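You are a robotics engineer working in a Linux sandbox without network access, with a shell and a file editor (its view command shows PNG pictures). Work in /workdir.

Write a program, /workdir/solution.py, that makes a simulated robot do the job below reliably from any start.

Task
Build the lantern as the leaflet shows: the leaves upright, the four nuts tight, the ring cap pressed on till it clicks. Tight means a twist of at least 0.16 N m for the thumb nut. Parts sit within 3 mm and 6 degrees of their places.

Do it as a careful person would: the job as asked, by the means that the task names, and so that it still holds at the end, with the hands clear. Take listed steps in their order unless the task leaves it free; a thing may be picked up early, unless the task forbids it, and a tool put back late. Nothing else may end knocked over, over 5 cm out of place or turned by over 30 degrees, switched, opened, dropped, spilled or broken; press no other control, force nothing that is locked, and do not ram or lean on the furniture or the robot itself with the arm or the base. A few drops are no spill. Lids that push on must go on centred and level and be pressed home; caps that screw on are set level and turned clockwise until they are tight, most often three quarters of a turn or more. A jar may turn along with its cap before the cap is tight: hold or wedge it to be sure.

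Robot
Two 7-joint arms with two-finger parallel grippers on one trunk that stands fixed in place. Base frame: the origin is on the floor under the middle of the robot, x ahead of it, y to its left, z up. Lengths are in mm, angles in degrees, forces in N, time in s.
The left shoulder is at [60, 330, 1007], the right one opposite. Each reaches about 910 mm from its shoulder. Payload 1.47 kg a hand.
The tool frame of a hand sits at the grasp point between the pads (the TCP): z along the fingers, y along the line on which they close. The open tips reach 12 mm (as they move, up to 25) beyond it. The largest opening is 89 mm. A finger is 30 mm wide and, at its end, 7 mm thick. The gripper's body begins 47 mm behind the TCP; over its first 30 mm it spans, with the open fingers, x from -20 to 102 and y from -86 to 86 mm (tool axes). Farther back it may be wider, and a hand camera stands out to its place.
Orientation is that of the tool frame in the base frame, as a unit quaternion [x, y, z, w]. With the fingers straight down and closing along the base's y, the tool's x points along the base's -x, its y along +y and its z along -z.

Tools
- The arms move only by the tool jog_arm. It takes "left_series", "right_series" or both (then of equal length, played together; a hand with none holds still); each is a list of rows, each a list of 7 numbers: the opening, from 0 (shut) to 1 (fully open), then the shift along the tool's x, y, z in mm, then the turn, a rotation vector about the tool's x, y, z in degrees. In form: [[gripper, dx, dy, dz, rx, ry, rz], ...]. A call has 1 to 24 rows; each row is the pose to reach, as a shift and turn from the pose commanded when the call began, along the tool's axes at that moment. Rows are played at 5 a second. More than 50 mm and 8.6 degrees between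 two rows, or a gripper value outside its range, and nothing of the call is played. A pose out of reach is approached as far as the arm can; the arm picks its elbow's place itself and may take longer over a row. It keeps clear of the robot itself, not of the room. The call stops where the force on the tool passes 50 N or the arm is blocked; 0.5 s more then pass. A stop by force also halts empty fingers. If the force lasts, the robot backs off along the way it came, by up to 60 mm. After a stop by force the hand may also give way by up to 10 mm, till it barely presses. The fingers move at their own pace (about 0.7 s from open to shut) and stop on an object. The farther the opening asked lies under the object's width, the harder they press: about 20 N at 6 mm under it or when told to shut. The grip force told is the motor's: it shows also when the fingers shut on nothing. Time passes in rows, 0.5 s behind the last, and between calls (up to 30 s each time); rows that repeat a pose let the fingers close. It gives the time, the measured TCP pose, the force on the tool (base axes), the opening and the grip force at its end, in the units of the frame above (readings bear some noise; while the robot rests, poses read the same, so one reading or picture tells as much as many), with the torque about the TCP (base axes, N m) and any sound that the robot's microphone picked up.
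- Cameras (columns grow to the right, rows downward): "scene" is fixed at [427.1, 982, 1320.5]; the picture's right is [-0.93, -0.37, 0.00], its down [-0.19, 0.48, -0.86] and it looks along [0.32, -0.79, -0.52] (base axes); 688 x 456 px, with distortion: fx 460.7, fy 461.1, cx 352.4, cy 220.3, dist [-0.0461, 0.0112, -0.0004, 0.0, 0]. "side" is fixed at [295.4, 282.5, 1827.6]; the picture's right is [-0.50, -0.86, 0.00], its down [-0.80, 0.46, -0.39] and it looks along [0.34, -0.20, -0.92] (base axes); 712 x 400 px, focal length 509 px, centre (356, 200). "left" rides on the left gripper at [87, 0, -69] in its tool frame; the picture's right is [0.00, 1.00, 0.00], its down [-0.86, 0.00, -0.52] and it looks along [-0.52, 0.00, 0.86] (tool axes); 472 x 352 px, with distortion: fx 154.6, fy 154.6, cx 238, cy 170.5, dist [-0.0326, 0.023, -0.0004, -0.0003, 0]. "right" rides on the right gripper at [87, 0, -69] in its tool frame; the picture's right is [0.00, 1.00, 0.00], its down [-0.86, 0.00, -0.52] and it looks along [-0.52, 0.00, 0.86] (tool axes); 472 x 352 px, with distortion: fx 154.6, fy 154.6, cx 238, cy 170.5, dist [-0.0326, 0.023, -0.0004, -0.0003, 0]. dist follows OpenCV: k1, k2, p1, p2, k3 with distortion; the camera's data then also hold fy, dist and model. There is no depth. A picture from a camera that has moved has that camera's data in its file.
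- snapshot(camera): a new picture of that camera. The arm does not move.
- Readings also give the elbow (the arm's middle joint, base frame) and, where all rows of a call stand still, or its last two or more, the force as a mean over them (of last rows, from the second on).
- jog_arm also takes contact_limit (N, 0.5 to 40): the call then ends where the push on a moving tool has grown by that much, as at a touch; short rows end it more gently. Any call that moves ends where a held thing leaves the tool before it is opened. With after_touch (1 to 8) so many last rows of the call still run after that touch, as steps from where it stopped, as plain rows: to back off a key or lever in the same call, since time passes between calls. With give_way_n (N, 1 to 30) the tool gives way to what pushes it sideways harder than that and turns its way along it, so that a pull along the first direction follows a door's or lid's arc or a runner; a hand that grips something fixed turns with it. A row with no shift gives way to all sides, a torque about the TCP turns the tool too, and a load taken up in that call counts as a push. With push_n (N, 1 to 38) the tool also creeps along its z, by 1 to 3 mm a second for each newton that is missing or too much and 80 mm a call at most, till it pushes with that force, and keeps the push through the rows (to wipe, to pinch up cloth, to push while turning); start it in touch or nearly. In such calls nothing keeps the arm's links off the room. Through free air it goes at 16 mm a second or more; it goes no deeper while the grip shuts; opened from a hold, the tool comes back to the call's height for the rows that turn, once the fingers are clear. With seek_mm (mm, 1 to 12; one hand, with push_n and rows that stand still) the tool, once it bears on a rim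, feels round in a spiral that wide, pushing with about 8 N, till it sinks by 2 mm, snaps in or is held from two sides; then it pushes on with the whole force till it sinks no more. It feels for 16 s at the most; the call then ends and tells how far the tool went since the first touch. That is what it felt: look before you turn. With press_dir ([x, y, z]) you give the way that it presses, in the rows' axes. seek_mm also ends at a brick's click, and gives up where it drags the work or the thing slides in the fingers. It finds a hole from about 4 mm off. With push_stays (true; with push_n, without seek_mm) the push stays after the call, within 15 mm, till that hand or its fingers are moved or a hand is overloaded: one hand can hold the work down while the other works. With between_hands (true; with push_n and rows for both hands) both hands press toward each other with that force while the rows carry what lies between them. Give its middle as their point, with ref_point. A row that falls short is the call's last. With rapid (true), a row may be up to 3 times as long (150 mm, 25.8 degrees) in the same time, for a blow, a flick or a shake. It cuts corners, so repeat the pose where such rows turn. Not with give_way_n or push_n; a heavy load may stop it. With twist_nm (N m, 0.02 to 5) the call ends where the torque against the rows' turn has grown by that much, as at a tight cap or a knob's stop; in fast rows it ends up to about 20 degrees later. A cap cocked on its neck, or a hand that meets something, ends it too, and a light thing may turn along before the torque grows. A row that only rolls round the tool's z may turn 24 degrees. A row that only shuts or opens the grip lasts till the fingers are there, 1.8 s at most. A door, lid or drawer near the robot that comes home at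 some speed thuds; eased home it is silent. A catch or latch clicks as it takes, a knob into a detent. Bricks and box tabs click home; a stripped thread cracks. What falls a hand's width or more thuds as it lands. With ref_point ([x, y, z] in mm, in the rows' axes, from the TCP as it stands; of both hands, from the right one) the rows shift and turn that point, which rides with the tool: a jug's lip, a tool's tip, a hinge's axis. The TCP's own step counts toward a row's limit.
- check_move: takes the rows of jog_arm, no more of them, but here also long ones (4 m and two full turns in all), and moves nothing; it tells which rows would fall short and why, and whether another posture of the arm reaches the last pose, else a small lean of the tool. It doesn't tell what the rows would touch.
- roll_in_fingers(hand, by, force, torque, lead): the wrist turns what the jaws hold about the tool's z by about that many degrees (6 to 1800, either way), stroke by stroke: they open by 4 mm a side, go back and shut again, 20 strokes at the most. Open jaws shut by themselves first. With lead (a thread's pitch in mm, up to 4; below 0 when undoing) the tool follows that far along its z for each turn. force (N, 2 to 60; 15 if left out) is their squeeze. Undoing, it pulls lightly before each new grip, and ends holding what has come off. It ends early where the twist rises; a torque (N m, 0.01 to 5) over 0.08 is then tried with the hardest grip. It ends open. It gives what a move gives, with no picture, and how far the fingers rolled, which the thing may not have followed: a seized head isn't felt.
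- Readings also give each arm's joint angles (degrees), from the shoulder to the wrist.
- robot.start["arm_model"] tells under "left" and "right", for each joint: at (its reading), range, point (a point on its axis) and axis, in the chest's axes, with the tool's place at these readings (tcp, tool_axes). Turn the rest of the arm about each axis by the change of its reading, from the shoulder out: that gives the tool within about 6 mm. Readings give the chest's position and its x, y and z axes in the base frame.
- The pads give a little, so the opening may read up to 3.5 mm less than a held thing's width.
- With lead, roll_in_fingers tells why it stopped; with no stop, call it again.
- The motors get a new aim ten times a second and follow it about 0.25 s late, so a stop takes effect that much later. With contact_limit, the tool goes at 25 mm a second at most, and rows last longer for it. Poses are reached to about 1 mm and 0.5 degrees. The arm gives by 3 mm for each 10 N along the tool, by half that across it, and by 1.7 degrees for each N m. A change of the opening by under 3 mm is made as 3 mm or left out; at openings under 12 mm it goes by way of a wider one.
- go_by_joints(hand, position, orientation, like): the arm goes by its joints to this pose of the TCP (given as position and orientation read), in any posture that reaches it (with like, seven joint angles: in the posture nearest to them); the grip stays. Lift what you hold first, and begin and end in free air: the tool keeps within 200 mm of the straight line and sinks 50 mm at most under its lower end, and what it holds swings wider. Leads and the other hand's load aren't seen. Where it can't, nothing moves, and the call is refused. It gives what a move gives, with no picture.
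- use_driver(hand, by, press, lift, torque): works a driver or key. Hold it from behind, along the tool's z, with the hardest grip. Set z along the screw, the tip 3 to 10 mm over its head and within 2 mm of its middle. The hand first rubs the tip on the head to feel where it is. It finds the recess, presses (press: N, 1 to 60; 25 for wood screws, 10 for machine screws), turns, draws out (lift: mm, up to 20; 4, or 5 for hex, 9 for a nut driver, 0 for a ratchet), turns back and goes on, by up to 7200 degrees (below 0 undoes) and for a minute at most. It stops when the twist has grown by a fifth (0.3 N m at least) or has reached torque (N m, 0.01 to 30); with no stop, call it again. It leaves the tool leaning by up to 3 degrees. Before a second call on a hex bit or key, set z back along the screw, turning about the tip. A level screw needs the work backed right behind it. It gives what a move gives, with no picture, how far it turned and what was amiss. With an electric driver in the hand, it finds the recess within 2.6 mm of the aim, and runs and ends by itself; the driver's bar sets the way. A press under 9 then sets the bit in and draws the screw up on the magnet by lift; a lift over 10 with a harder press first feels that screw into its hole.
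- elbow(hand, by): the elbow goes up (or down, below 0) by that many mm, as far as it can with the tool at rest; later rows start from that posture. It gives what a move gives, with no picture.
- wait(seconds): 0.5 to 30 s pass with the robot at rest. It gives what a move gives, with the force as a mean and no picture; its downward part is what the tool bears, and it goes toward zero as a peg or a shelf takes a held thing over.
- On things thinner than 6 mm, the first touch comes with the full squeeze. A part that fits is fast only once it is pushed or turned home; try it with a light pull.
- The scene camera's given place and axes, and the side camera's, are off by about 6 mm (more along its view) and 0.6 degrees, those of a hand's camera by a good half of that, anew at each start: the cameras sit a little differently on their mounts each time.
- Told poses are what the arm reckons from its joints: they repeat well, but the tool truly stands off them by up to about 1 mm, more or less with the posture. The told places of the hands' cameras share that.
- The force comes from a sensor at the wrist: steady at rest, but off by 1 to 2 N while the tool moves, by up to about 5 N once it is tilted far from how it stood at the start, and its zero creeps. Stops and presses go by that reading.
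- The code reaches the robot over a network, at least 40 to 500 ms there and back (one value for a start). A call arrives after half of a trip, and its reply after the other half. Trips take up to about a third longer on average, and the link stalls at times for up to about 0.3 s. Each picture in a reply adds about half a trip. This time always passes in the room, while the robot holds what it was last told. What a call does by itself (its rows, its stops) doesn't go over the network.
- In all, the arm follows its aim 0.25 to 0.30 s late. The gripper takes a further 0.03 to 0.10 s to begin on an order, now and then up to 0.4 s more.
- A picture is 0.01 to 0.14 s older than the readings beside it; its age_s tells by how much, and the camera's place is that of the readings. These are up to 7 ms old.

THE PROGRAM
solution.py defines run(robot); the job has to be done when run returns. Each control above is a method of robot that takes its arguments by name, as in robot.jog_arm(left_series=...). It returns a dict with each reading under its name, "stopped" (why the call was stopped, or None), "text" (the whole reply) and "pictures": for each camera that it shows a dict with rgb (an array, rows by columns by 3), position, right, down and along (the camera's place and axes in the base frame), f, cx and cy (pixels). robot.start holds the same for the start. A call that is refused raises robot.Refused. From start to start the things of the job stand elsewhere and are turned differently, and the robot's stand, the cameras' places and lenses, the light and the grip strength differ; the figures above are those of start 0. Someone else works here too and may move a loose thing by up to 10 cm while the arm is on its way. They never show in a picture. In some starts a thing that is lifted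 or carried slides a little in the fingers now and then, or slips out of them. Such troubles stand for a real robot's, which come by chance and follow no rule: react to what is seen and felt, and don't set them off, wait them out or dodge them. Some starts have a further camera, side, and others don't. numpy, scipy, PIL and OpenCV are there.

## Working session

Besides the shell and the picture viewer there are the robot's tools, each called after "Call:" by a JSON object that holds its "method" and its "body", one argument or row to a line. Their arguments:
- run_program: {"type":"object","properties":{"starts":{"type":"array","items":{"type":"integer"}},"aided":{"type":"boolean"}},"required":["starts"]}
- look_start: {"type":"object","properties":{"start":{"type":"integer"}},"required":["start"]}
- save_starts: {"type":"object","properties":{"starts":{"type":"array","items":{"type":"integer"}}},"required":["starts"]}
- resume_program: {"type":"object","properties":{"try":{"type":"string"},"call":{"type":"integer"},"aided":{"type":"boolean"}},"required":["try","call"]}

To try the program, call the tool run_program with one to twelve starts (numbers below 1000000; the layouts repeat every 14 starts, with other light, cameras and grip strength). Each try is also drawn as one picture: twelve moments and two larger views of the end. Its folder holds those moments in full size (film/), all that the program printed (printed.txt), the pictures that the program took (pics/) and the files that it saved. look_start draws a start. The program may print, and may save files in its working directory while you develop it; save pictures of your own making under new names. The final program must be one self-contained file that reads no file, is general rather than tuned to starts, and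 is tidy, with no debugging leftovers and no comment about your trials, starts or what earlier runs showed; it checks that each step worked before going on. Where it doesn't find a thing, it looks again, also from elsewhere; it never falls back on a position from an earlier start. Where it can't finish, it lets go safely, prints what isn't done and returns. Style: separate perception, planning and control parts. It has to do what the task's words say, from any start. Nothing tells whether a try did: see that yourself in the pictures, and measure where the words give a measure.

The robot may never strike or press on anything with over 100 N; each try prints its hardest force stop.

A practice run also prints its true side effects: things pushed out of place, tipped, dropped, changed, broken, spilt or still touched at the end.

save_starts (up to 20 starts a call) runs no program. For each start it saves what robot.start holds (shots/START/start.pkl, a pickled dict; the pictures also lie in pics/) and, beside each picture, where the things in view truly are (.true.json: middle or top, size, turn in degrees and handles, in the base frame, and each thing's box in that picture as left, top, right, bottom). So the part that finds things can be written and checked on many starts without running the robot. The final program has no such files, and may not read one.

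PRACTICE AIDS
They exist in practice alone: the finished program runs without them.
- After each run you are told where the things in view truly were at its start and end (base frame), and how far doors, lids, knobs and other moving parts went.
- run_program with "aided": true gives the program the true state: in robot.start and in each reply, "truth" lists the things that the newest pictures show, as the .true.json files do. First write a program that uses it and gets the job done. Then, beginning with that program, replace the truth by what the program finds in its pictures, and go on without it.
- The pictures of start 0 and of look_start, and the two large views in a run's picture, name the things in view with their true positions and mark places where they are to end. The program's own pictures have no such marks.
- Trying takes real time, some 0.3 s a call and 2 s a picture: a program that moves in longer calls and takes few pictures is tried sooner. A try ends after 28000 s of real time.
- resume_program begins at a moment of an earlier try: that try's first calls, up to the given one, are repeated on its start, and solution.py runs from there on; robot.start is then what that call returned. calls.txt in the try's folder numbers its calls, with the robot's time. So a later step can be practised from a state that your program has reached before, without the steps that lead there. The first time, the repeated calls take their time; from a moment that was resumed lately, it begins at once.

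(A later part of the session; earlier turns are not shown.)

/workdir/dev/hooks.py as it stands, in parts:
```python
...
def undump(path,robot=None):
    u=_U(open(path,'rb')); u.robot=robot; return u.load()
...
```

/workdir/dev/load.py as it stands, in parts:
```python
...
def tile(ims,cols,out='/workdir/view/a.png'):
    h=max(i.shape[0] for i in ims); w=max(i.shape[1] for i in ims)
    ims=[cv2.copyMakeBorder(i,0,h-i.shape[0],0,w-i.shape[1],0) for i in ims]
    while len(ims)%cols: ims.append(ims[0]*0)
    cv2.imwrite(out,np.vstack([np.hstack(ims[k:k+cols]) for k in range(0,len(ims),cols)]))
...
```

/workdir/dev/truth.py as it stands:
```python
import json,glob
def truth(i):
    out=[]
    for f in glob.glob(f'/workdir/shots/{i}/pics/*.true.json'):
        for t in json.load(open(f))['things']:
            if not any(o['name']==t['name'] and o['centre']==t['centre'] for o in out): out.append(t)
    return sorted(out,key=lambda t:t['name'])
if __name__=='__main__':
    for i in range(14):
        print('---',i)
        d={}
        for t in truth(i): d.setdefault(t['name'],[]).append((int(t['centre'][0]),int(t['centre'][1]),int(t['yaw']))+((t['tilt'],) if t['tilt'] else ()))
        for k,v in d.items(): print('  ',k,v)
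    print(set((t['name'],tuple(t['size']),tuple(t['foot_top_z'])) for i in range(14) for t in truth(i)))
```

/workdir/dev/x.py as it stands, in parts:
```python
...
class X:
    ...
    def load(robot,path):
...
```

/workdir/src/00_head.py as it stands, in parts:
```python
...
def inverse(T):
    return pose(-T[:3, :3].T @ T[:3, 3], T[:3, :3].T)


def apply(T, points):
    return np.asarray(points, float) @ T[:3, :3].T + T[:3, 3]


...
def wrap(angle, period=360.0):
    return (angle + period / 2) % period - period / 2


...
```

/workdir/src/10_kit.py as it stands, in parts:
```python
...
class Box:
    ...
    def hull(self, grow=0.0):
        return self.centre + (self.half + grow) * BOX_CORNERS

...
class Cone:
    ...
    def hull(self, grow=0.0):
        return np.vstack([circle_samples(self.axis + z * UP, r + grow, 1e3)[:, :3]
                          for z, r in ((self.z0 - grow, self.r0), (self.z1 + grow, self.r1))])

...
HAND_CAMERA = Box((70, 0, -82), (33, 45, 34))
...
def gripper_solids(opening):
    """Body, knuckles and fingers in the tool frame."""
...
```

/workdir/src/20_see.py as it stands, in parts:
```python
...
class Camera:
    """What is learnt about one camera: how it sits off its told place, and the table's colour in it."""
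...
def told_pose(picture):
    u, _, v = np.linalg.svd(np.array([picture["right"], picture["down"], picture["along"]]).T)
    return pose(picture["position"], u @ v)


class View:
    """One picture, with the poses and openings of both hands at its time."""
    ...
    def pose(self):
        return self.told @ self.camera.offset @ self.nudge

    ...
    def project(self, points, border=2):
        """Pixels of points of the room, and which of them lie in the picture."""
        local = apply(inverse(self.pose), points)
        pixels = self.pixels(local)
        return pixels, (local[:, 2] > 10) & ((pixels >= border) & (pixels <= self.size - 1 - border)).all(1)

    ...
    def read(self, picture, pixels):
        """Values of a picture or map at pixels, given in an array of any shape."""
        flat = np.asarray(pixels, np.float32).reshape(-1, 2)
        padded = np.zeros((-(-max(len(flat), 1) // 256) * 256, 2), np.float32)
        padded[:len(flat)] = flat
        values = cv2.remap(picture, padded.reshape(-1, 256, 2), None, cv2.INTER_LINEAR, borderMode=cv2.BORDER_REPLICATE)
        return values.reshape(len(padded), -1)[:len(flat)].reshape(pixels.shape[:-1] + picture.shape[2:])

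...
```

```bash
cd /workdir && python3 dev/sum.py 027 | cut -c1-700; grep -n "TROUBLE\|PICK\|MOUNTED\|STOCK\|EXAMINE\|LOST\|FINISH\|DRAG" runs/027_start102/log.txt | cut -c1-200 | head -90
```

```text
# 027_start100 |disL 1v |nutL 0v |nutR 0v |nutL 0v |TOWL18 |disL 2 |canL 0 |posR 1 0 |posR turn0.22 96s 46s 0 |posR18 !off 17s 2s 2 0 |posR24 !off 4s 2s 2s 0 !off !off |panL !off 0 |panL 0 |panL 0 |panL6 0 |rooR6 16 0 0 |nutL 1 1 T22 |nutR 4 5s 5 6 4s 4 0 T22 |nutL 5 5 6 4s 2s 0s 0 T22 |nutR24 0v |nutL 0 T22 |capL 4 0 snap0.2
# 027_start101 |disL 0v |nutL -1v |nutR 0v |canL 1v |TOWL6 ?pane0.42 |disL 3s 0s 0 |canL 5s 0 |posR 3s 0 !off |posR 0 |posR18 93s 0 |posR12 4 2s 2s 4 5s 4s 4 5s 8s 7s 0 !off |panL !off 0 |panL 0 |panL 0 |panL 0 |rooR 0 |nutL ?nut0.00 !!(c13 v043 Trouble("the nut isn't where it was")) !off EXnut0 |nutR 4s 0s 0 T22 |nutR 0s 3 0 T22 |nutL ?nut0.41 5s 3s 0 T22 |nutL12 !!(c17 v051 Trouble('the left hand met something on its way')) |nutL12 !!(c18 v051 Trouble('the left hand met something on its way')) |nutL12 !!(c19 v051 Trouble('the left hand met something on its way')) |nutL12 !!(c20 v051 Trouble('the left hand met something on its way')) |nutL12 !!(c21 v051 Trouble('the left hand met something 
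# 027_start102 |disL 0v |nutL 0v |nutR 1v |TOWL12 |disL 0 |canL ?candle0.16 !!(c03 v011 Trouble("the candle isn't where it was")) EXcan0 |canL 0 |posR !off 96s 49s 20s 0 |posR !LOST r t 698.1 [ 615.5 -236.1 1054.2] d [0.34 0.06 0.28] F [-0.1 -0.2  !!(c06 v020 Trouble('the post has left the fingers')) EXpos90 |posR51 ?post0.46 0v EXpos0 !off |posR f18.1 142 27s 0 |posR12 21 3 0 |posR18 33s 0 !off |panL f18.8 0 |panL 60s 0 |panL f2.1 v043:g1(1,4,0°|86,66) 121 121 121 121 2 |panL ?pane0.15 !!(c13 v045 Trouble("the pane isn't where it was")) EXpan0 !off |panL !off 0 !off |rooR 0 |nutL 0 T22 |nutR 0s 0 T22 |nutR !LOST r t 2475.2 [ 690.5 -147.7 968.4] d [ 0.52 0.59 -0.04] F [ 0. -0.1 !!(c18 v057 T
# 027_start103 |nutR 0v |nutL 0v |TOWL0 |disL36 1v |disL 0 |canL 0 |posR 0 |posR24 !off 0 |posR12 turn0.16 2s 2s 2 0 |posR30 !off 0s 0 !off !off !off |panL 0 |panL 0 |panL 0 |panL 0 |rooR6 0 0 !off |nutR 0 T22 |nutL 0 T22 |nutL ?nut0.00 !!(c15 v046 Trouble("the nut isn't where it was")) EXnut0 |nutR48 0v |nutL 0s 0 T22 |nutL12 0v |nutL 4s 0 0 0s 0 0 0 0 0 0 0 T22 |capL 4s 0 snap0.1
# 027_start104 !off |disL 0v |nutL ?nut0.00 !!(c01 v003 Trouble("the nut isn't where it was")) EXnut0 |nutL 0v |nutL6 0v |TOWL0 ?pane0.41 |disL 3s 1 0 |canL 0 |posR12 144 144s 143s 142s 76s 23s 0 |posL36 1s 0 |posR42 !off turn0.18 70s 0 !off |posR36 5s 0 |panL 0 |panL 0 |panL6 0 |panL6 0 |rooL18 !off 0 |nutL !off 0s 0 T23 |nutL 0s 0 T22 |nutL 0s 0 T22 |nutL !off 2 0 T22 |capL 5 7 6 0 snap-0.5
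# 027_start105 |TOWR0 ?pane0.49 |disL12 !LOST l t 174.0 [732.1 647.6 894.9] d [0.2 0.2 0.1] F [ 0.2 -0.1 -0.8]  !!(c02 v004 Trouble('the dish has left the fingers')) EXdis0 |disL128 0v EXdis90 |disL60 !off 0v ?pane0.49 EXdis180 |disL127 1v EXdis90 |disL60 2v EXdis175 |disL 2 0 |canL6 0v |canL 0 |posR 0 |posR 43 2s 0 |posR turn0.25 f1.3 0 |posR6 turn0.49 f21.1 turn0.48 1 |panL turn0.28 0 |panL 119 119 0 |panL12 ?pane0.44 3s 0 |panL12 ?pane0.44 turn0.51 0 |rooR30 0 |nutL 0 T22 |nutL !LOST l t 2211.7 [601.8 267.9 793.5] d [-0.4 -0.2 0.5] F [-0.2 1.3 -0.5 !!(c15 v053 Trouble('the nut has left the fingers')) EXnut90 |nutL45 ?nut0.46 -1v EXnut0 |nutL 2 0 T22 |nutL 0 T22 |nutR !off 2 0 T22 |capL 6 
24:STOCK base [787.05  30.27 740.    -0.     0.    56.86] {} t 49.0
26:PICK dish [509.86 160.22] left cost 0 head -15 -> 15 tilt 0 to [540. 405. 740.]
34:PICK nut [609.68  26.21] left cost 5 head -60 -> 75 tilt 0 to [525. 300. 740.]
42:PICK nut [536.33  40.63] right cost 4 head 45 -> 30 tilt 0 to [ 705. -120.  740.]
74:STOCK base [573.47  32.06 740.    -0.    -0.    47.14] {} t 292.3
76:PICK dish [540.21 404.95] left cost 14 head 15 -> -43 tilt 0 to [573.47  32.06 757.  ]
92:MOUNTED dish t 364.7
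95:PICK candle [707.32 453.13] left cost 11 head 15 -> -43 tilt 0 to [573.45  32.35 761.  ]
98:TROUBLE Trouble("the candle isn't where it was")
148:EXAMINE candle [642.03 485.12 775.  ] lean 0
179:STOCK base [573.5   32.05 740.    -0.    -0.    47.17] {} t 492.9
180:PICK candle [642.31 485.08] left cost 10 head 15 -> -43 tilt 0 to [573.5   32.05 761.  ]
197:MOUNTED candle t 566.2
201:PICK post [ 617.39 -406.65] right cost 9 head 96 -> 47 tilt 0 to [576.55 -49.99 757.  ]
223:MOUNTED post t 662.2
226:PICK post [ 690.89 -394.99] right cost 8 head -82 -> 137 tilt 0 to [491.6   28.47 757.  ]
232:LOST r t 698.1 [ 615.5 -236.1 1054.2] d [0.34 0.06 0.28] F [-0.1 -0.2  0. ] M [ 0.02 -0.02 -0.01] w 0.0 heard: thud stopped in row 18 (right hand): the held thing left the tool; the commanded pose
233:TROUBLE Trouble('the post has left the fingers')
269:EXAMINE post [ 688.02 -374.71  769.98] lean 90
294:STOCK base [573.44  31.9  740.    -0.    -0.    47.33] {} t 745.5
295:PICK post [ 706.81 -433.84] right cost 21 head -73 -> -90 tilt 51 to [ 540. -360.  740.]
330:EXAMINE post [ 540.05 -361.38  802.4 ] lean 0
343:STOCK base [573.5   31.94 740.    -0.    -0.    47.25] {} t 962.6
347:PICK post [ 626.9  -472.11] right cost 7 head -173 -> 47 tilt 0 to [491.54  28.73 757.  ]
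368:MOUNTED post t 1116.2
371:PICK post [ 540.37 -361.28] right cost 9 head 2 -> 48 tilt 12 to [570.1  113.75 757.  ]
389:MOUNTED post t 1201.2
391:PICK post [ 699.74 -460.02] right cost 13 head 10 -> 48 tilt 18 to [655.39  34.91 757.  ]
407:MOUNTED post t 1283.9
411:PICK pane [671.45 347.17] left cost 12 head -11 -> -42 tilt 0 to [534.55 -11.58 762.  ]
429:MOUNTED pane t 1426.2
432:PICK pane [643.17 205.5 ] left cost 12 head -11 -> -43 tilt 0 to [612.49  74.64 762.  ]
449:MOUNTED pane t 1508.1
451:PICK pane [652.48 252.67] left cost 12 head -11 -> 47 tilt 0 to [530.75  70.82 762.  ]
475:MOUNTED pane t 1606.7
478:PICK pane [661.77 300.01] left cost 14 head -11 -> 48 tilt 0 to [615.48  -6.71 762.  ]
481:TROUBLE Trouble("the pane isn't where it was")
502:EXAMINE pane [661.47 300.51 805.5 ] lean 0
517:STOCK base [573.12  31.88 740.    -0.    -0.    47.29] {} t 1744.9
520:PICK pane [661.71 299.74] left cost 14 head -11 -> 47 tilt 0 to [615.74  -7.46 762.  ]
537:MOUNTED pane t 1907.7
540:PICK roof [ 595.7  -225.13] right cost 3 head 1 -> 47 tilt 0 to [572.81  32.63 882.  ]
554:MOUNTED roof t 1974.8
557:PICK nut [524.32 299.6 ] left cost 15 head 0 -> -28 tilt 0 to [570.01 114.35 892.  ]
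574:MOUNTED nut t 2203.7
576:PICK nut [ 705.6  -119.86] right cost 18 head 15 -> 32 tilt 0 to [577.32 -50.12 892.  ]
596:MOUNTED nut t 2441.1
598:PICK nut [ 751.61 -202.94] right cost 25 head 15 -> 32 tilt 0 to [491.54  28.87 892.  ]
603:LOST r t 2475.2 [ 690.5 -147.7  968.4] d [ 0.52  0.59 -0.04] F [ 0.  -0.1 -0.8] M [ 0.03 -0.01  0.01] w 0.0 heard: thud stopped in row 11 (right hand): the held thing left the tool; the commanded 
604:TROUBLE Trouble('the nut has left the fingers')
616:EXAMINE nut [ 720.47 -172.37  749.75] lean 0
621:STOCK base [572.91  30.46 740.    -0.    -0.    47.48] {} t 2523.0
622:PICK nut [ 720.54 -172.31] right cost 18 head 15 -> 32 tilt 0 to [490.97  26.91 892.  ]
641:MOUNTED nut t 2840.9
643:PICK nut [ 758.57 -134.13] right cost 11 head 15 -> 45 tilt 12 to [525. 240. 740.]
651:PICK nut [525.1  239.62] left cost 20 head -15 -> -28 tilt 0 to [655.79  33.81 892.  ]
656:LOST l t 2944.3 [525.4 241.8 876.3] d [ 0.6   0.6  -0.08] F [-0.2 -0.3 -1.3] M [ 0.05 -0.04 -0.01] w 0.0 stopped in row 4 (left hand): the held thing left the tool; the commanded pose is now the m
657:TROUBLE Trouble('the nut has left the fingers')
668:EXAMINE nut [525.63 234.08 749.75] lean 0
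676:STOCK base [572.35  30.34 740.     0.    -0.    47.38] {} t 3073.8
677:PICK nut [525.85 233.65] left cost 19 head -15 -> -28 tilt 0 to [654.31  33.75 892.  ]
694:MOUNTED nut t 3310.7
696:PICK cap [563.68 519.53] left cost 2 head 23 -> -25 tilt 0 to [572.77  30.54 942.  ]
712:MOUNTED cap t 3379.7
```

```bash
cd /workdir && grep -n "" runs/027_start101/log.txt | grep -v "sighting\|  confirm\|  off " | tail -75 | cut -c1-260
```

```text
373:  tight 0.25 rolled 2202.0
374:MOUNTED nut t 1667.8
375:== c15 fit_one ('nut',) t 1675.0
376:PICK nut [644.19 -90.48] right cost 18 head -30 -> 47 tilt 0 to [490.2   44.96 892.  ]
377:  v047 pre_nut
379:  shut r t 1696.8 [645.  -90.8 768.9] d [ 0.  -0.1  0. ] F [-0.4  0.4  0. ] M [-0.05  0.    0.  ] w 23.2
380:  weight nut 0.40
381:  watcher 105 200 facing 47
382:  v048 gauge_nut
383:  gauge 0 part [-0.8  -0.27 -0.03 -0.01  0.01  0.  ] base [-1.02 -0.35 -0.    0.   -0.   -0.18] sup [0.86 0.59] [0.85]
384:  stopped r t 1721.7 [492.9  40.6 932. ] d [-0.19  0.53  0.  ] F [0.1 0.7 0.4] M [-0.09  0.06  0.01] w 23.2 stopped in row 11 (right hand): the force on the tool changed by as much as was asked; the commanded pose now lies on the row's line, as far along a
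385:  feel 0.5 [-1.  -0.8  3.9]
386:  stopped r t 1730.2 [490.2  44.  928.7] d [ 0.79  0.55 -0.02] F [1.6 2.2 0.8] M [-0.23  0.15  0.  ] w 22.8 stopped in row 11 (right hand): the force on the tool changed by as much as was asked; the commanded pose now lies on the row's line, as far along a
387:  lower h 0.4 push [1.9 2.  0.2] offset [0. 0. 0.]
388:  stopped r t 1734.5 [489.5  43.6 930.1] d [-0.29 -0.25  0.2 ] F [ 0.1  0.6 -0.4] M [-0.14  0.04  0.  ] w 22.8 stopped in row 4 (right hand): the force on the tool changed by as much as was asked; the commanded pose now lies on the row's line, as far along
389:  lower h 2.7 push [0.1 0.  0.4] offset [0.38 0.4  0.  ]
390:  stopped r t 1737.4 [489.7  43.6 926.8] d [-0.09 -0.25 -0.1 ] F [0.3 0.8 0.2] M [-0.13  0.08  0.  ] w 22.8 stopped in row 5 (right hand): the force on the tool changed by as much as was asked; the commanded pose now lies on the row's line, as far along as
391:  lower h 0.2 push [-1.4 -1.3  4.1] offset [0.38 0.4  0.  ]
392:  roll r t 1805.2 [489.7  43.1 924.7] d [0. 0. 0.] F [0.3 0.5 0.7] M [-0.09  0.08  0.01] w 35.2 fingers rolled: 1060.0 strokes: 7
393:  roll r t 1873.7 [490.   43.5 921.3] d [0. 0. 0.] F [0.4 0.2 0.3] M [-0.04  0.09  0.01] w 35.2 fingers rolled: 1080.0 strokes: 7
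394:  roll r t 1897.5 [489.9  43.5 920.6] d [0. 0. 0.] F [0.4 0.3 0.1] M [-0.06  0.09  0.01] w 35.2 fingers rolled: 68.0 strokes: 2 stopped: the twist at the wrist rose to the torque asked for
395:  tight 0.25 rolled 2208.0
396:MOUNTED nut t 1901.5
397:== c16 fit_one ('nut',) t 1910.1
398:PICK nut [ 534.63 -112.66] left cost 19 head -105 -> -28 tilt 0 to [568.49 129.42 892.  ]
399:  v049 pre_nut
401:  shut l t 1933.6 [ 534.7 -112.6  768.7] d [-0.1  0.  -0.2] F [ 0.  -0.7  0. ] M [0.12 0.02 0.  ] w 23.9
402:  weight nut 0.80
403:  watcher 270 200 facing -28
405:  v050 gauge_nut
406:  gauge 0 part [-0.8  -0.01 -0.04  0.    0.01  0.  ] base [-0.88  0.87  0.   -0.    0.    0.31] sup [0.81 0.67] [0.82]
407:  stopped l t 1961.7 [563.6 125.1 931.6] d [-0.16 -0.18 -0.1 ] F [-0.2 -0.3  0.2] M [0.06 0.04 0.02] w 23.9 stopped in row 11 (left hand): the force on the tool changed by as much as was asked; the commanded pose now lies on the row's line, as far along as
408:  feel 0.1 [0.1 0.7 3. ]
409:  stopped l t 1970.3 [567.2 129.4 930.9] d [ 1.11 -0.31  0.08] F [ 0.8 -0.9  0.6] M [ 0.08 -0.02  0.01] w 23.9 stopped in row 10 (left hand): the force on the tool changed by as much as was asked; the commanded pose now lies on the row's line, as far along
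410:  lower h 4.8 push [ 2.4 -1.2  2.8] offset [0. 0. 0.]
411:  stopped l t 1975.2 [567.1 128.6 929.5] d [ 0.53 -0.87  0.1 ] F [ 0.7 -0.5 -0.8] M [0.04 0.02 0.01] w 23.9 stopped in row 7 (left hand): the force on the tool changed by as much as was asked; the commanded pose now lies on the row's line, as far along as 
412:  lower h 3.4 push [ 2.  -1.8  1.1] offset [ 0.48 -0.24  0.  ]
413:  stopped l t 1980.2 [567.4 129.  926.6] d [ 0.43 -0.11  0.1 ] F [ 0.8 -0.5  0.2] M [0.01 0.01 0.  ] w 23.9 stopped in row 9 (left hand): the force on the tool changed by as much as was asked; the commanded pose now lies on the row's line, as far along as 
414:  lower h 0.5 push [-1.2  0.6  4.2] offset [ 0.88 -0.6   0.  ]
415:  roll l t 2048.6 [566.9 129.9 924.1] d [0. 0. 0.] F [-0.2 -0.3 -0.6] M [ 0.04 -0.02  0.01] w 36.1 fingers rolled: 1060.0 strokes: 7
416:  roll l t 2116.9 [567.1 129.8 922. ] d [0. 0. 0.] F [ 0.1 -0.7 -0.6] M [0.11 0.02 0.  ] w 36.3 fingers rolled: 1080.0 strokes: 7
417:  roll l t 2137.4 [566.9 130.1 922. ] d [0. 0. 0.] F [ 0.2 -0.5 -0.5] M [0.09 0.04 0.01] w 35.2 fingers rolled: 20.0 strokes: 2 stopped: the twist at the wrist rose to the torque asked for
418:  tight 0.25 rolled 2160.0
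419:MOUNTED nut t 2141.4
420:== c17 fit_one ('nut',) t 2148.0
421:PICK nut [592.12 165.97] left cost 24 head 45 -> -15 tilt 12 to [555. 240. 740.]
422:  v051 pre_nut
424:  stopped l t 2172.1 [595.2 169.2 802.4] d [-0.04  0.1  -0.05] F [ 0.4 -0.4  0. ] M [0.08 0.05 0.  ] w 42.1 stopped in row 4 (left hand): the force on the tool changed by as much as was asked; the commanded pose now lies on the row's line, as far along as 
425:TROUBLE Trouble('the left hand met something on its way')
426:== c18 fit_one ('nut',) t 2174.2
434:STOCK base [569.63  47.72 740.    -0.    -0.    47.85] {} t 2220.5
435:PICK nut [591.76 165.73] left cost 24 head 45 -> -15 tilt 12 to [555. 240. 740.]
436:  stopped l t 2245.1 [595.  168.6 815.8] d [ 0.4   0.03 -0.08] F [ 0.2 -0.1  0.4] M [0.01 0.04 0.  ] w 42.1 stopped in row 24 (left hand): the force on the tool changed by as much as was asked; the commanded pose now lies on the row's line, as far along as
437:TROUBLE Trouble('the left hand met something on its way')
438:== c19 fit_one ('nut',) t 2250.3
442:STOCK base [569.74  47.91 740.    -0.    -0.    47.85] {} t 2294.6
443:PICK nut [592.16 165.74] left cost 24 head 45 -> -15 tilt 12 to [555. 240. 740.]
444:  stopped l t 2319.6 [595.1 167.5 815.8] d [ 0.1  -1.08 -0.11] F [-0.6 -0.3 -0.1] M [ 0.05 -0.05 -0.01] w 42.1 stopped in row 3 (left hand): the force on the tool changed by as much as was asked; the commanded pose now lies on the row's line, as far along 
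445:TROUBLE Trouble('the left hand met something on its way')
446:== c20 fit_one ('nut',) t 2324.8
453:STOCK base [569.69  47.8  740.    -0.    -0.    47.87] {} t 2369.2
454:PICK nut [591.86 165.44] left cost 24 head 45 -> -15 tilt 12 to [555. 240. 740.]
455:  stopped l t 2394.4 [595.5 166.7 815.8] d [ 0.8  -1.58 -0.09] F [-0.3 -0.1  0.1] M [ 0.03 -0.02 -0.02] w 42.1 stopped in row 3 (left hand): the force on the tool changed by as much as was asked; the commanded pose now lies on the row's line, as far along 
456:TROUBLE Trouble('the left hand met something on its way')
457:== c21 fit_one ('nut',) t 2399.6
461:STOCK base [569.59  47.82 740.    -0.    -0.    47.84] {} t 2445.4
462:PICK nut [591.81 166.15] left cost 23 head 45 -> -15 tilt 12 to [555. 240. 740.]
463:  stopped l t 2470.3 [595.1 167.7 815.6] d [ 0.45 -1.29 -0.  ] F [-0.4  0.   0.3] M [ 0.02 -0.03 -0.02] w 41.6 stopped in row 2 (left hand): the force on the tool changed by as much as was asked; the commanded pose now lies on the row's line, as far along 
464:TROUBLE Trouble('the left hand met something on its way')
465:== c22 fit_one ('nut',) t 2475.5
472:STOCK base [569.71  47.84 740.    -0.    -0.    47.86] {} t 2519.6
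473:PICK nut [592.06 165.8 ] left cost 24 head 45 -> -15 tilt 12 to [555. 240. 740.]
475:  v057 pre_nut
477:  stopped l t 2546.5 [594.9 169.4 802.5] d [ 0.06  0.53 -0.01] F [-0.3 -0.2  0.4] M [ 0.06 -0.03 -0.02] w 42.1 stopped in row 4 (left hand): the force on the tool changed by as much as was asked; the commanded pose now lies on the row's line, as far along 
478:TROUBLE Trouble('the left hand met something on its way')
```

```bash
cd /workdir && cat dev/load.py && python3 - <<'E'
import json,glob
d=json.load(open(glob.glob('shots/0/**/*side.true.json',recursive=True)[0])) if glob.glob('shots/0/**/*side.true.json',recursive=True) else None
print(json.dumps(d)[:1800])
E
ls runs/027_start102/ | head -100 | tr '\n' ' '
```

```text
import sys,pickle,glob,time
sys.path.insert(0,'/workdir/dev')
for f in sorted(glob.glob('/workdir/src/[0-9]*.py')): exec(compile(open(f).read(),f,'exec'))
OFFLINE=True
exec(open('/workdir/dev/hooks.py').read())
from truth import truth
np.set_printoptions(precision=2,suppress=True,linewidth=200)
MOUNT=pose((87,0,-69),np.array([[0,1,0],[-0.8554,0,-0.518],[-0.518,0,0.8554]]).T)
NM={'lantern base':'base','lantern roof':'roof','corner post':'post','thumb nut':'nut','candle dish':'dish','lantern candle':'candle','ring cap':'cap','leaf pane':'pane'}
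def true_parts(s): return [Part(NM[t['name']],upright(*t['centre'][:2],t['foot_top_z'][0],t['yaw'])) for t in truth(s%14)]
def survey_views(s,run='004'):
    cams={n:Camera(n) for n in ('left','right','scene')}; vs=[]
    for side,pic in pickle.load(open(f'/workdir/runs/{run}_start{s}/survey.pkl','rb')):
        vs.append(View(cams[side],pic,{side:told_pose(pic)@inverse(MOUNT)} if side!='scene' else {},{side:88.8}))
    for c in cams.values(): learn_table_tint(c,[v for v in vs if v.camera is c])
    return vs
def overlay(v,parts,scenery=(),k=2,reach=2.5):
    im=cv2.resize(np.clip(v.image,0,255).astype(np.uint8)[:,:,::-1],None,fx=k,fy=k,interpolation=cv2.INTER_CUBIC).copy()
    ob=v.obstacles(dict.fromkeys([*parts,*scenery]))
    for p in parts:
        e=Edges(v,p,ob,reach)
        for u,m,w in zip(e.pixels,e.miss,e.weight):
            cv2.circle(im,tuple((((u+.5)*k-.5)*16).astype(int).tolist()),12,(0,255,0) if abs(m)<.9 and w>.2 else (0,0,255),-1,cv2.LINE_AA,4)
    return im
def tile(ims,cols,out='/workdir/view/a.png'):
    h=max(i.shape[0] for i in ims); w=max(i.shape[1] for i in ims)
    ims=[cv2.copyMakeBorder(i,0,h-i.shape[0],0,w-i.shape[1],0) for i in ims]
    while len(ims)%cols: ims.append(ims[0]*0)
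    cv2.imwrite(out,np.vstack([np.hstack(ims[k:k+cols]) for k in range(0,len(ims),cols)]))
g8=lambda m: cv2.cvtColor(np.clip(m*255,0,255).astype(np.uint8),cv2.COLOR_GRAY2BGR)
def load_views(path):
    d=undump(path); d['views']=[View(*v) for v in d['views']]; return d
{"time_s": 0.0, "things": [{"name": "lantern base", "centre": [777.0, 70.0, 822.0], "size": [154.0, 154.0, 163.0], "yaw": 174.0, "tilt": 0, "foot_top_z": [740.0, 903.0], "box": [285, 108, 371, 214]}, {"name": "candle dish", "centre": [630.0, 553.0, 750.0], "size": [54.0, 54.0, 20.0], "yaw": 82.0, "tilt": 0, "foot_top_z": [740.0, 760.0], "box": [143, 320, 173, 348]}, {"name": "lantern candle", "centre": [540.0, 83.0, 778.0], "size": [42.0, 42.0, 77.0], "yaw": -55.0, "tilt": 0, "foot_top_z": [740.0, 817.0], "box": [366, 242, 386, 270]}, {"name": "corner post", "centre": [597.0, -260.0, 808.0], "size": [24.0, 24.0, 125.0], "yaw": 68.0, "tilt": 0, "foot_top_z": [746.0, 871.0], "box": [482, 138, 507, 172]}, {"name": "leaf pane", "centre": [697.0, 452.0, 805.0], "size": [99.0, 3.0, 119.0], "yaw": -3.0, "tilt": 1, "foot_top_z": [746.0, 865.0], "box": [165, 247, 197, 302]}, {"name": "corner post", "centre": [572.0, -321.0, 808.0], "size": [24.0, 24.0, 125.0], "yaw": 68.0, "tilt": 0, "foot_top_z": [746.0, 871.0], "box": [509, 134, 537, 169]}, {"name": "leaf pane", "centre": [694.0, 404.0, 805.0], "size": [99.0, 3.0, 119.0], "yaw": -3.0, "tilt": 1, "foot_top_z": [746.0, 865.0], "box": [188, 236, 219, 292]}, {"name": "corner post", "centre": [665.0, -288.0, 808.0], "size": [24.0, 24.0, 125.0], "yaw": 68.0, "tilt": 0, "foot_top_z": [746.0, 871.0], "box": [474, 109, 499, 145]}, {"name": "leaf pane", "centre": [691.0, 356.0, 805.0], "size": [99.0, 3.0, 119.0], "yaw": -3.0, "tilt": 1, "foot_top_z": [746.0, 865.0], "box":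 [210, 226, 240, 282]}, {"name": "corner post", "centre": [641.0, -349.0, 808.0], "size": [24.0, 24.0, 125.0], "yaw": 68.0, "tilt": 0, "foot_top_z": [746.0, 871.0], "box": [501, 106, 528, 141]}, {"name": "leaf pane", "centre": [688.0, 308.0, 805.0], "size": [99.0, 3.0,
```

View /workdir/runs/027_start101/film.png

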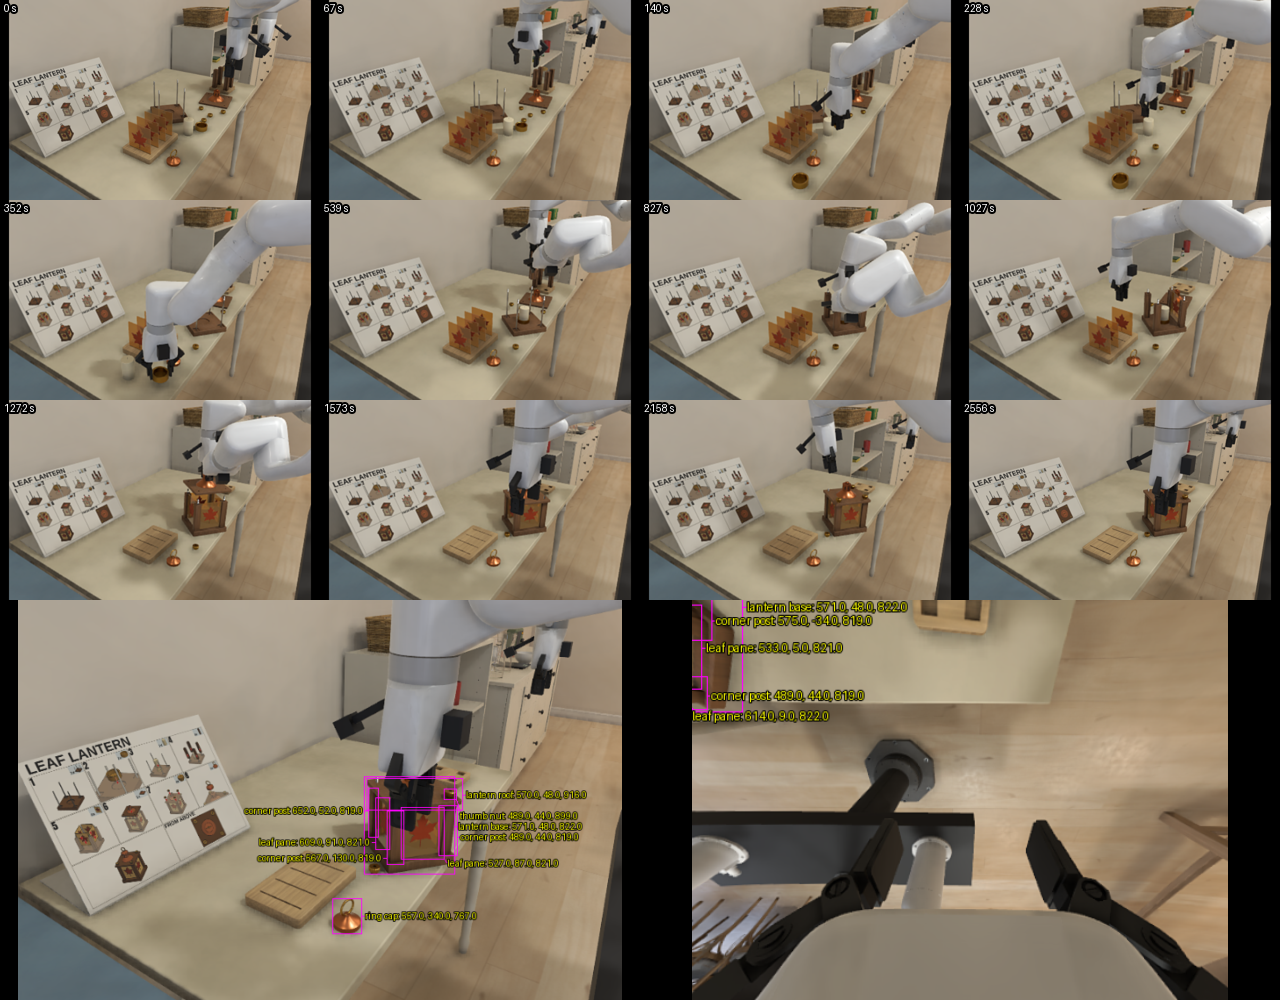

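```bash
cd /workdir && cat > dev/t_hand.py <<'E'
exec(open('/workdir/dev/load.py').read())
def draw(v,side,extra=(),k=4,size=130,centre=(0,0,-110)):
    im=cv2.resize(np.clip(v.image*1.25,0,255).astype(np.uint8)[:,:,::-1],None,fx=k,fy=k,interpolation=cv2.INTER_CUBIC).copy()
    T=v.tools[side]
    for n,s in enumerate(gripper_solids(v.openings[side])[:2]+[HAND_CAMERA]+list(extra)):
        p=(v.project(apply(T,s.hull()))[0]+.5)*k
        for i in range(8):
            for j in range(i):
                if bin(i^j).count('1')==1: cv2.line(im,tuple(p[i].astype(int).tolist()),tuple(p[j].astype(int).tolist()),(0,255,0) if n<3 else (0,0,255),1,cv2.LINE_AA)
    c=(v.project(apply(T,[centre]))[0][0]*k).astype(int); h=int(size*k/2); im=cv2.copyMakeBorder(im,900,900,900,900,0)
    return im[c[1]+900-h:c[1]+900+h,c[0]+900-h:c[0]+900+h]
def gauge_views(runs):
    out=[]
    for f in sorted(glob.glob(f'/workdir/runs/{runs}/v*_gauge_*.pkl')+glob.glob(f'/workdir/runs/{runs}/v*_done_*.pkl')):
        d=undump(f)
        for raw in d['views'][1:]:
            side=[s for s in raw[2] if s!=raw[0].name][0]; T=raw[2][side]; eye=apply(inverse(T),told_pose(raw[1])[:3,3])
            out.append((f,raw,side,eye))
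    return out
if __name__=='__main__':
    gv=gauge_views('027_start10[013]'); ims=[]
    for az in (90,-90,120,-120,150,180):
        good=[g for g in gv if View(*g[1]).project(apply(g[1][2][g[2]],[(0,0,-170)]),5)[1][0]]
        f,raw,side,eye=min(good,key=lambda g:abs(wrap(np.degrees(np.arctan2(g[3][1],g[3][0]))-az))); print(f[-40:],side,eye)
        ims.append(draw(View(*raw),side,size=150,k=3))
    tile(ims,3)
E
python3 dev/t_hand.py
```

```text
Traceback (most recent call last):
  File "/workdir/dev/t_hand.py", line 24, in <module>
    f,raw,side,eye=min(good,key=lambda g:abs(wrap(np.degrees(np.arctan2(g[3][1],g[3][0]))-az))); print(f[-40:],side,eye)
                   ~~~^^^^^^^^^^^^^^^^^^^^^^^^^^^^^^^^^^^^^^^^^^^^^^^^^^^^^^^^^^^^^^^^^^^^^^^^^
ValueError: min() iterable argument is empty
```

```bash
cd /workdir && cat > dev/t_hand2.py <<'E'
exec(open('/workdir/dev/t_hand.py').read().split("if __name__")[0])
EXTRA=eval(sys.argv[1]) if len(sys.argv)>1 else []
ims=[]
for n in (0,3,6):
    st=pickle.load(open(f'/workdir/shots/{n}/start.pkl','rb'))
    tools={s:pose(st[s+'_position'],Rotation.from_quat(st[s+'_orientation']).as_matrix()) for s in ('left','right')}
    v=View(Camera('scene'),st['pictures']['scene'],tools,{s:88.8 for s in tools})
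    print(n,apply(inverse(tools['left']),v.pose[:3,3]))
    ims.append(draw(v,'left',EXTRA,k=4,size=150))
gv=gauge_views('027_start10[0134]')
for az in (100,-100,160):
    good=[g for g in gv if View(*g[1]).project(apply(g[1][2][g[2]],[(-40,0,-110)]),3)[1][0]]
    if not good: break
    f,raw,side,eye=min(good,key=lambda g:abs(wrap(np.degrees(np.arctan2(g[3][1],g[3][0]))-az))); print(f[-40:],side,eye)
    ims.append(draw(View(*raw),side,EXTRA,size=150,k=4,centre=(0,0,-70)))
tile(ims,3)
E
python3 dev/t_hand2.py
```

```text
0 [ -63.58  841.27 -241.2 ]
3 [ 290.1  722.4 -208.8]
6 [ 414.7  -955.69 -104.61]
dir/runs/027_start104/v022_done_post.pkl left [  35.72  191.   -149.95]
dir/runs/027_start103/v020_done_post.pkl right [  -5.83 -187.54 -160.73]
ir/runs/027_start104/v011_gauge_dish.pkl left [-150.07  131.52 -238.7 ]
```

View /workdir/view/a.png

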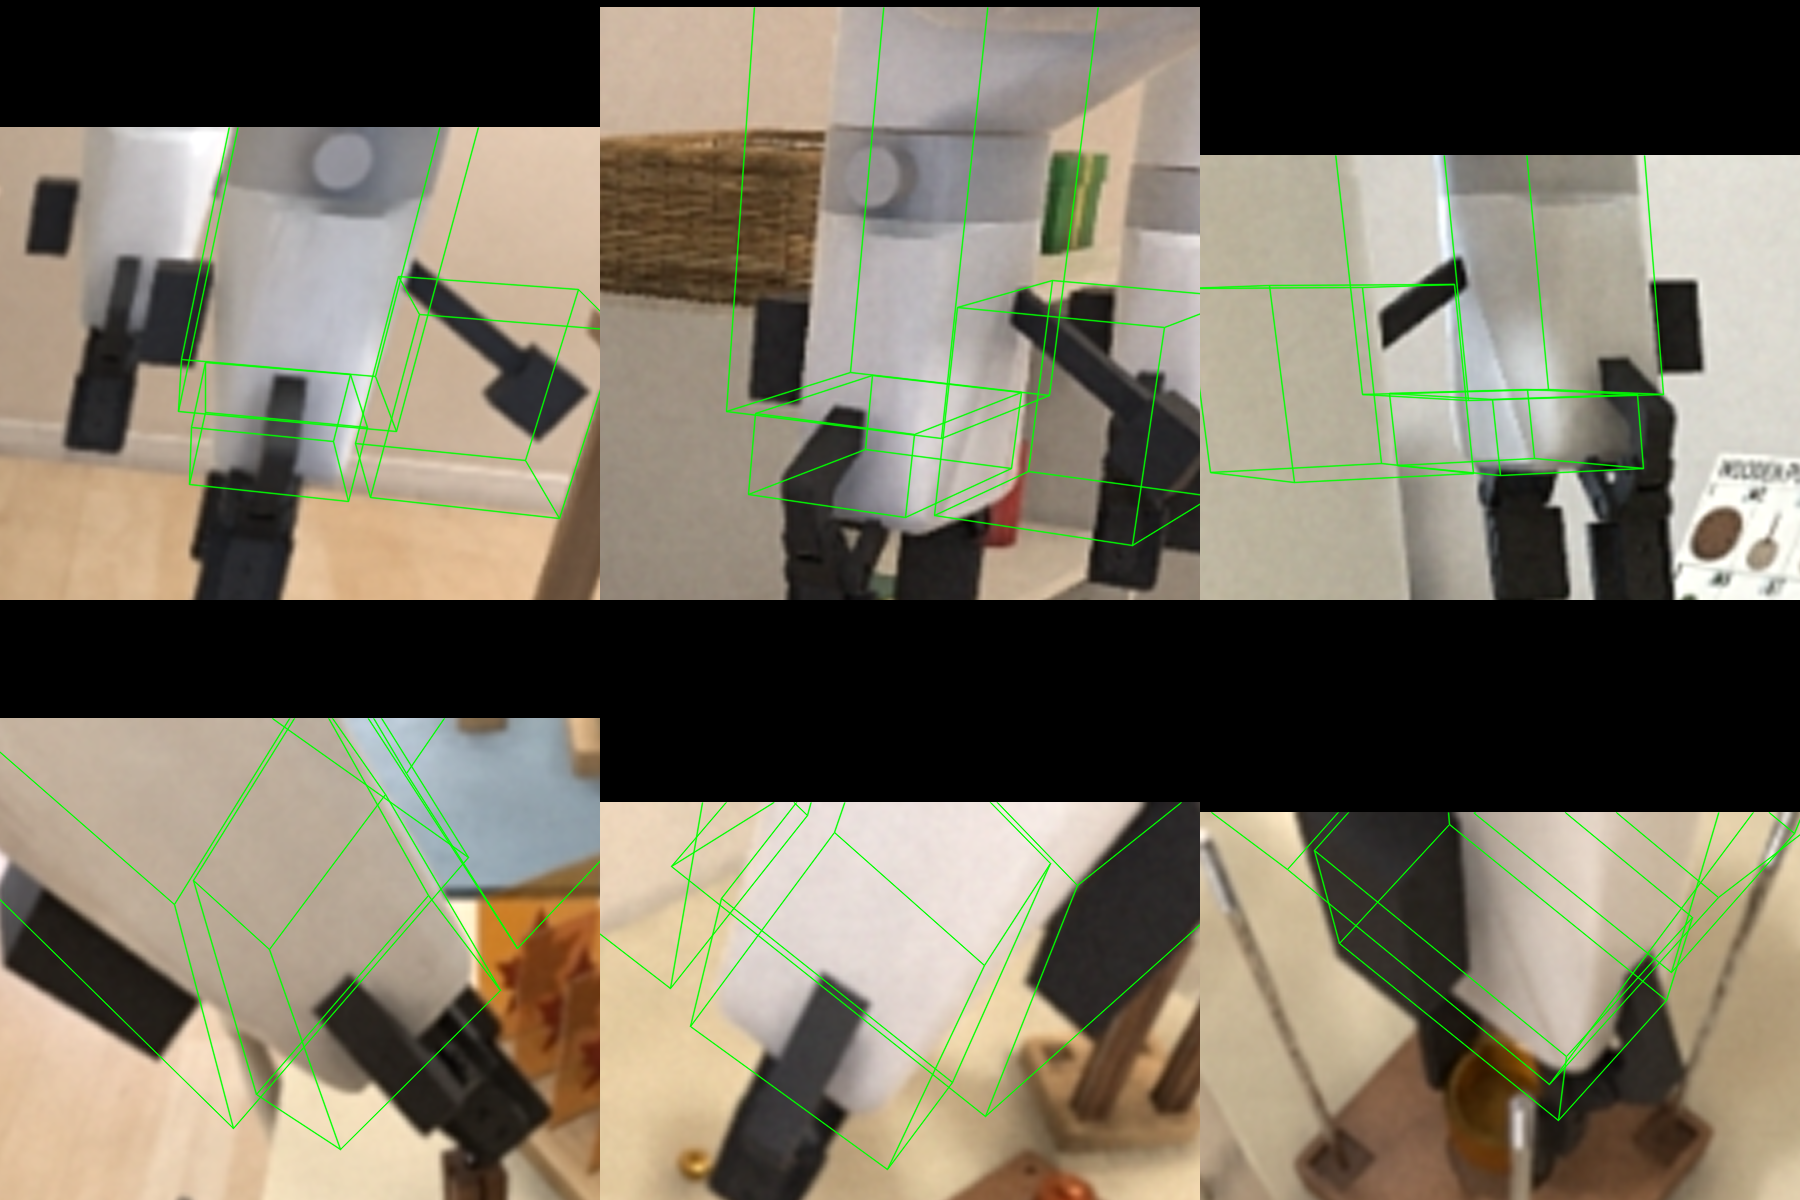

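```bash
cd /workdir && python3 dev/t_hand2.py "[Box((-48,0,-102),(12,22,22))]" >/dev/null
```

```text
(no output)
```

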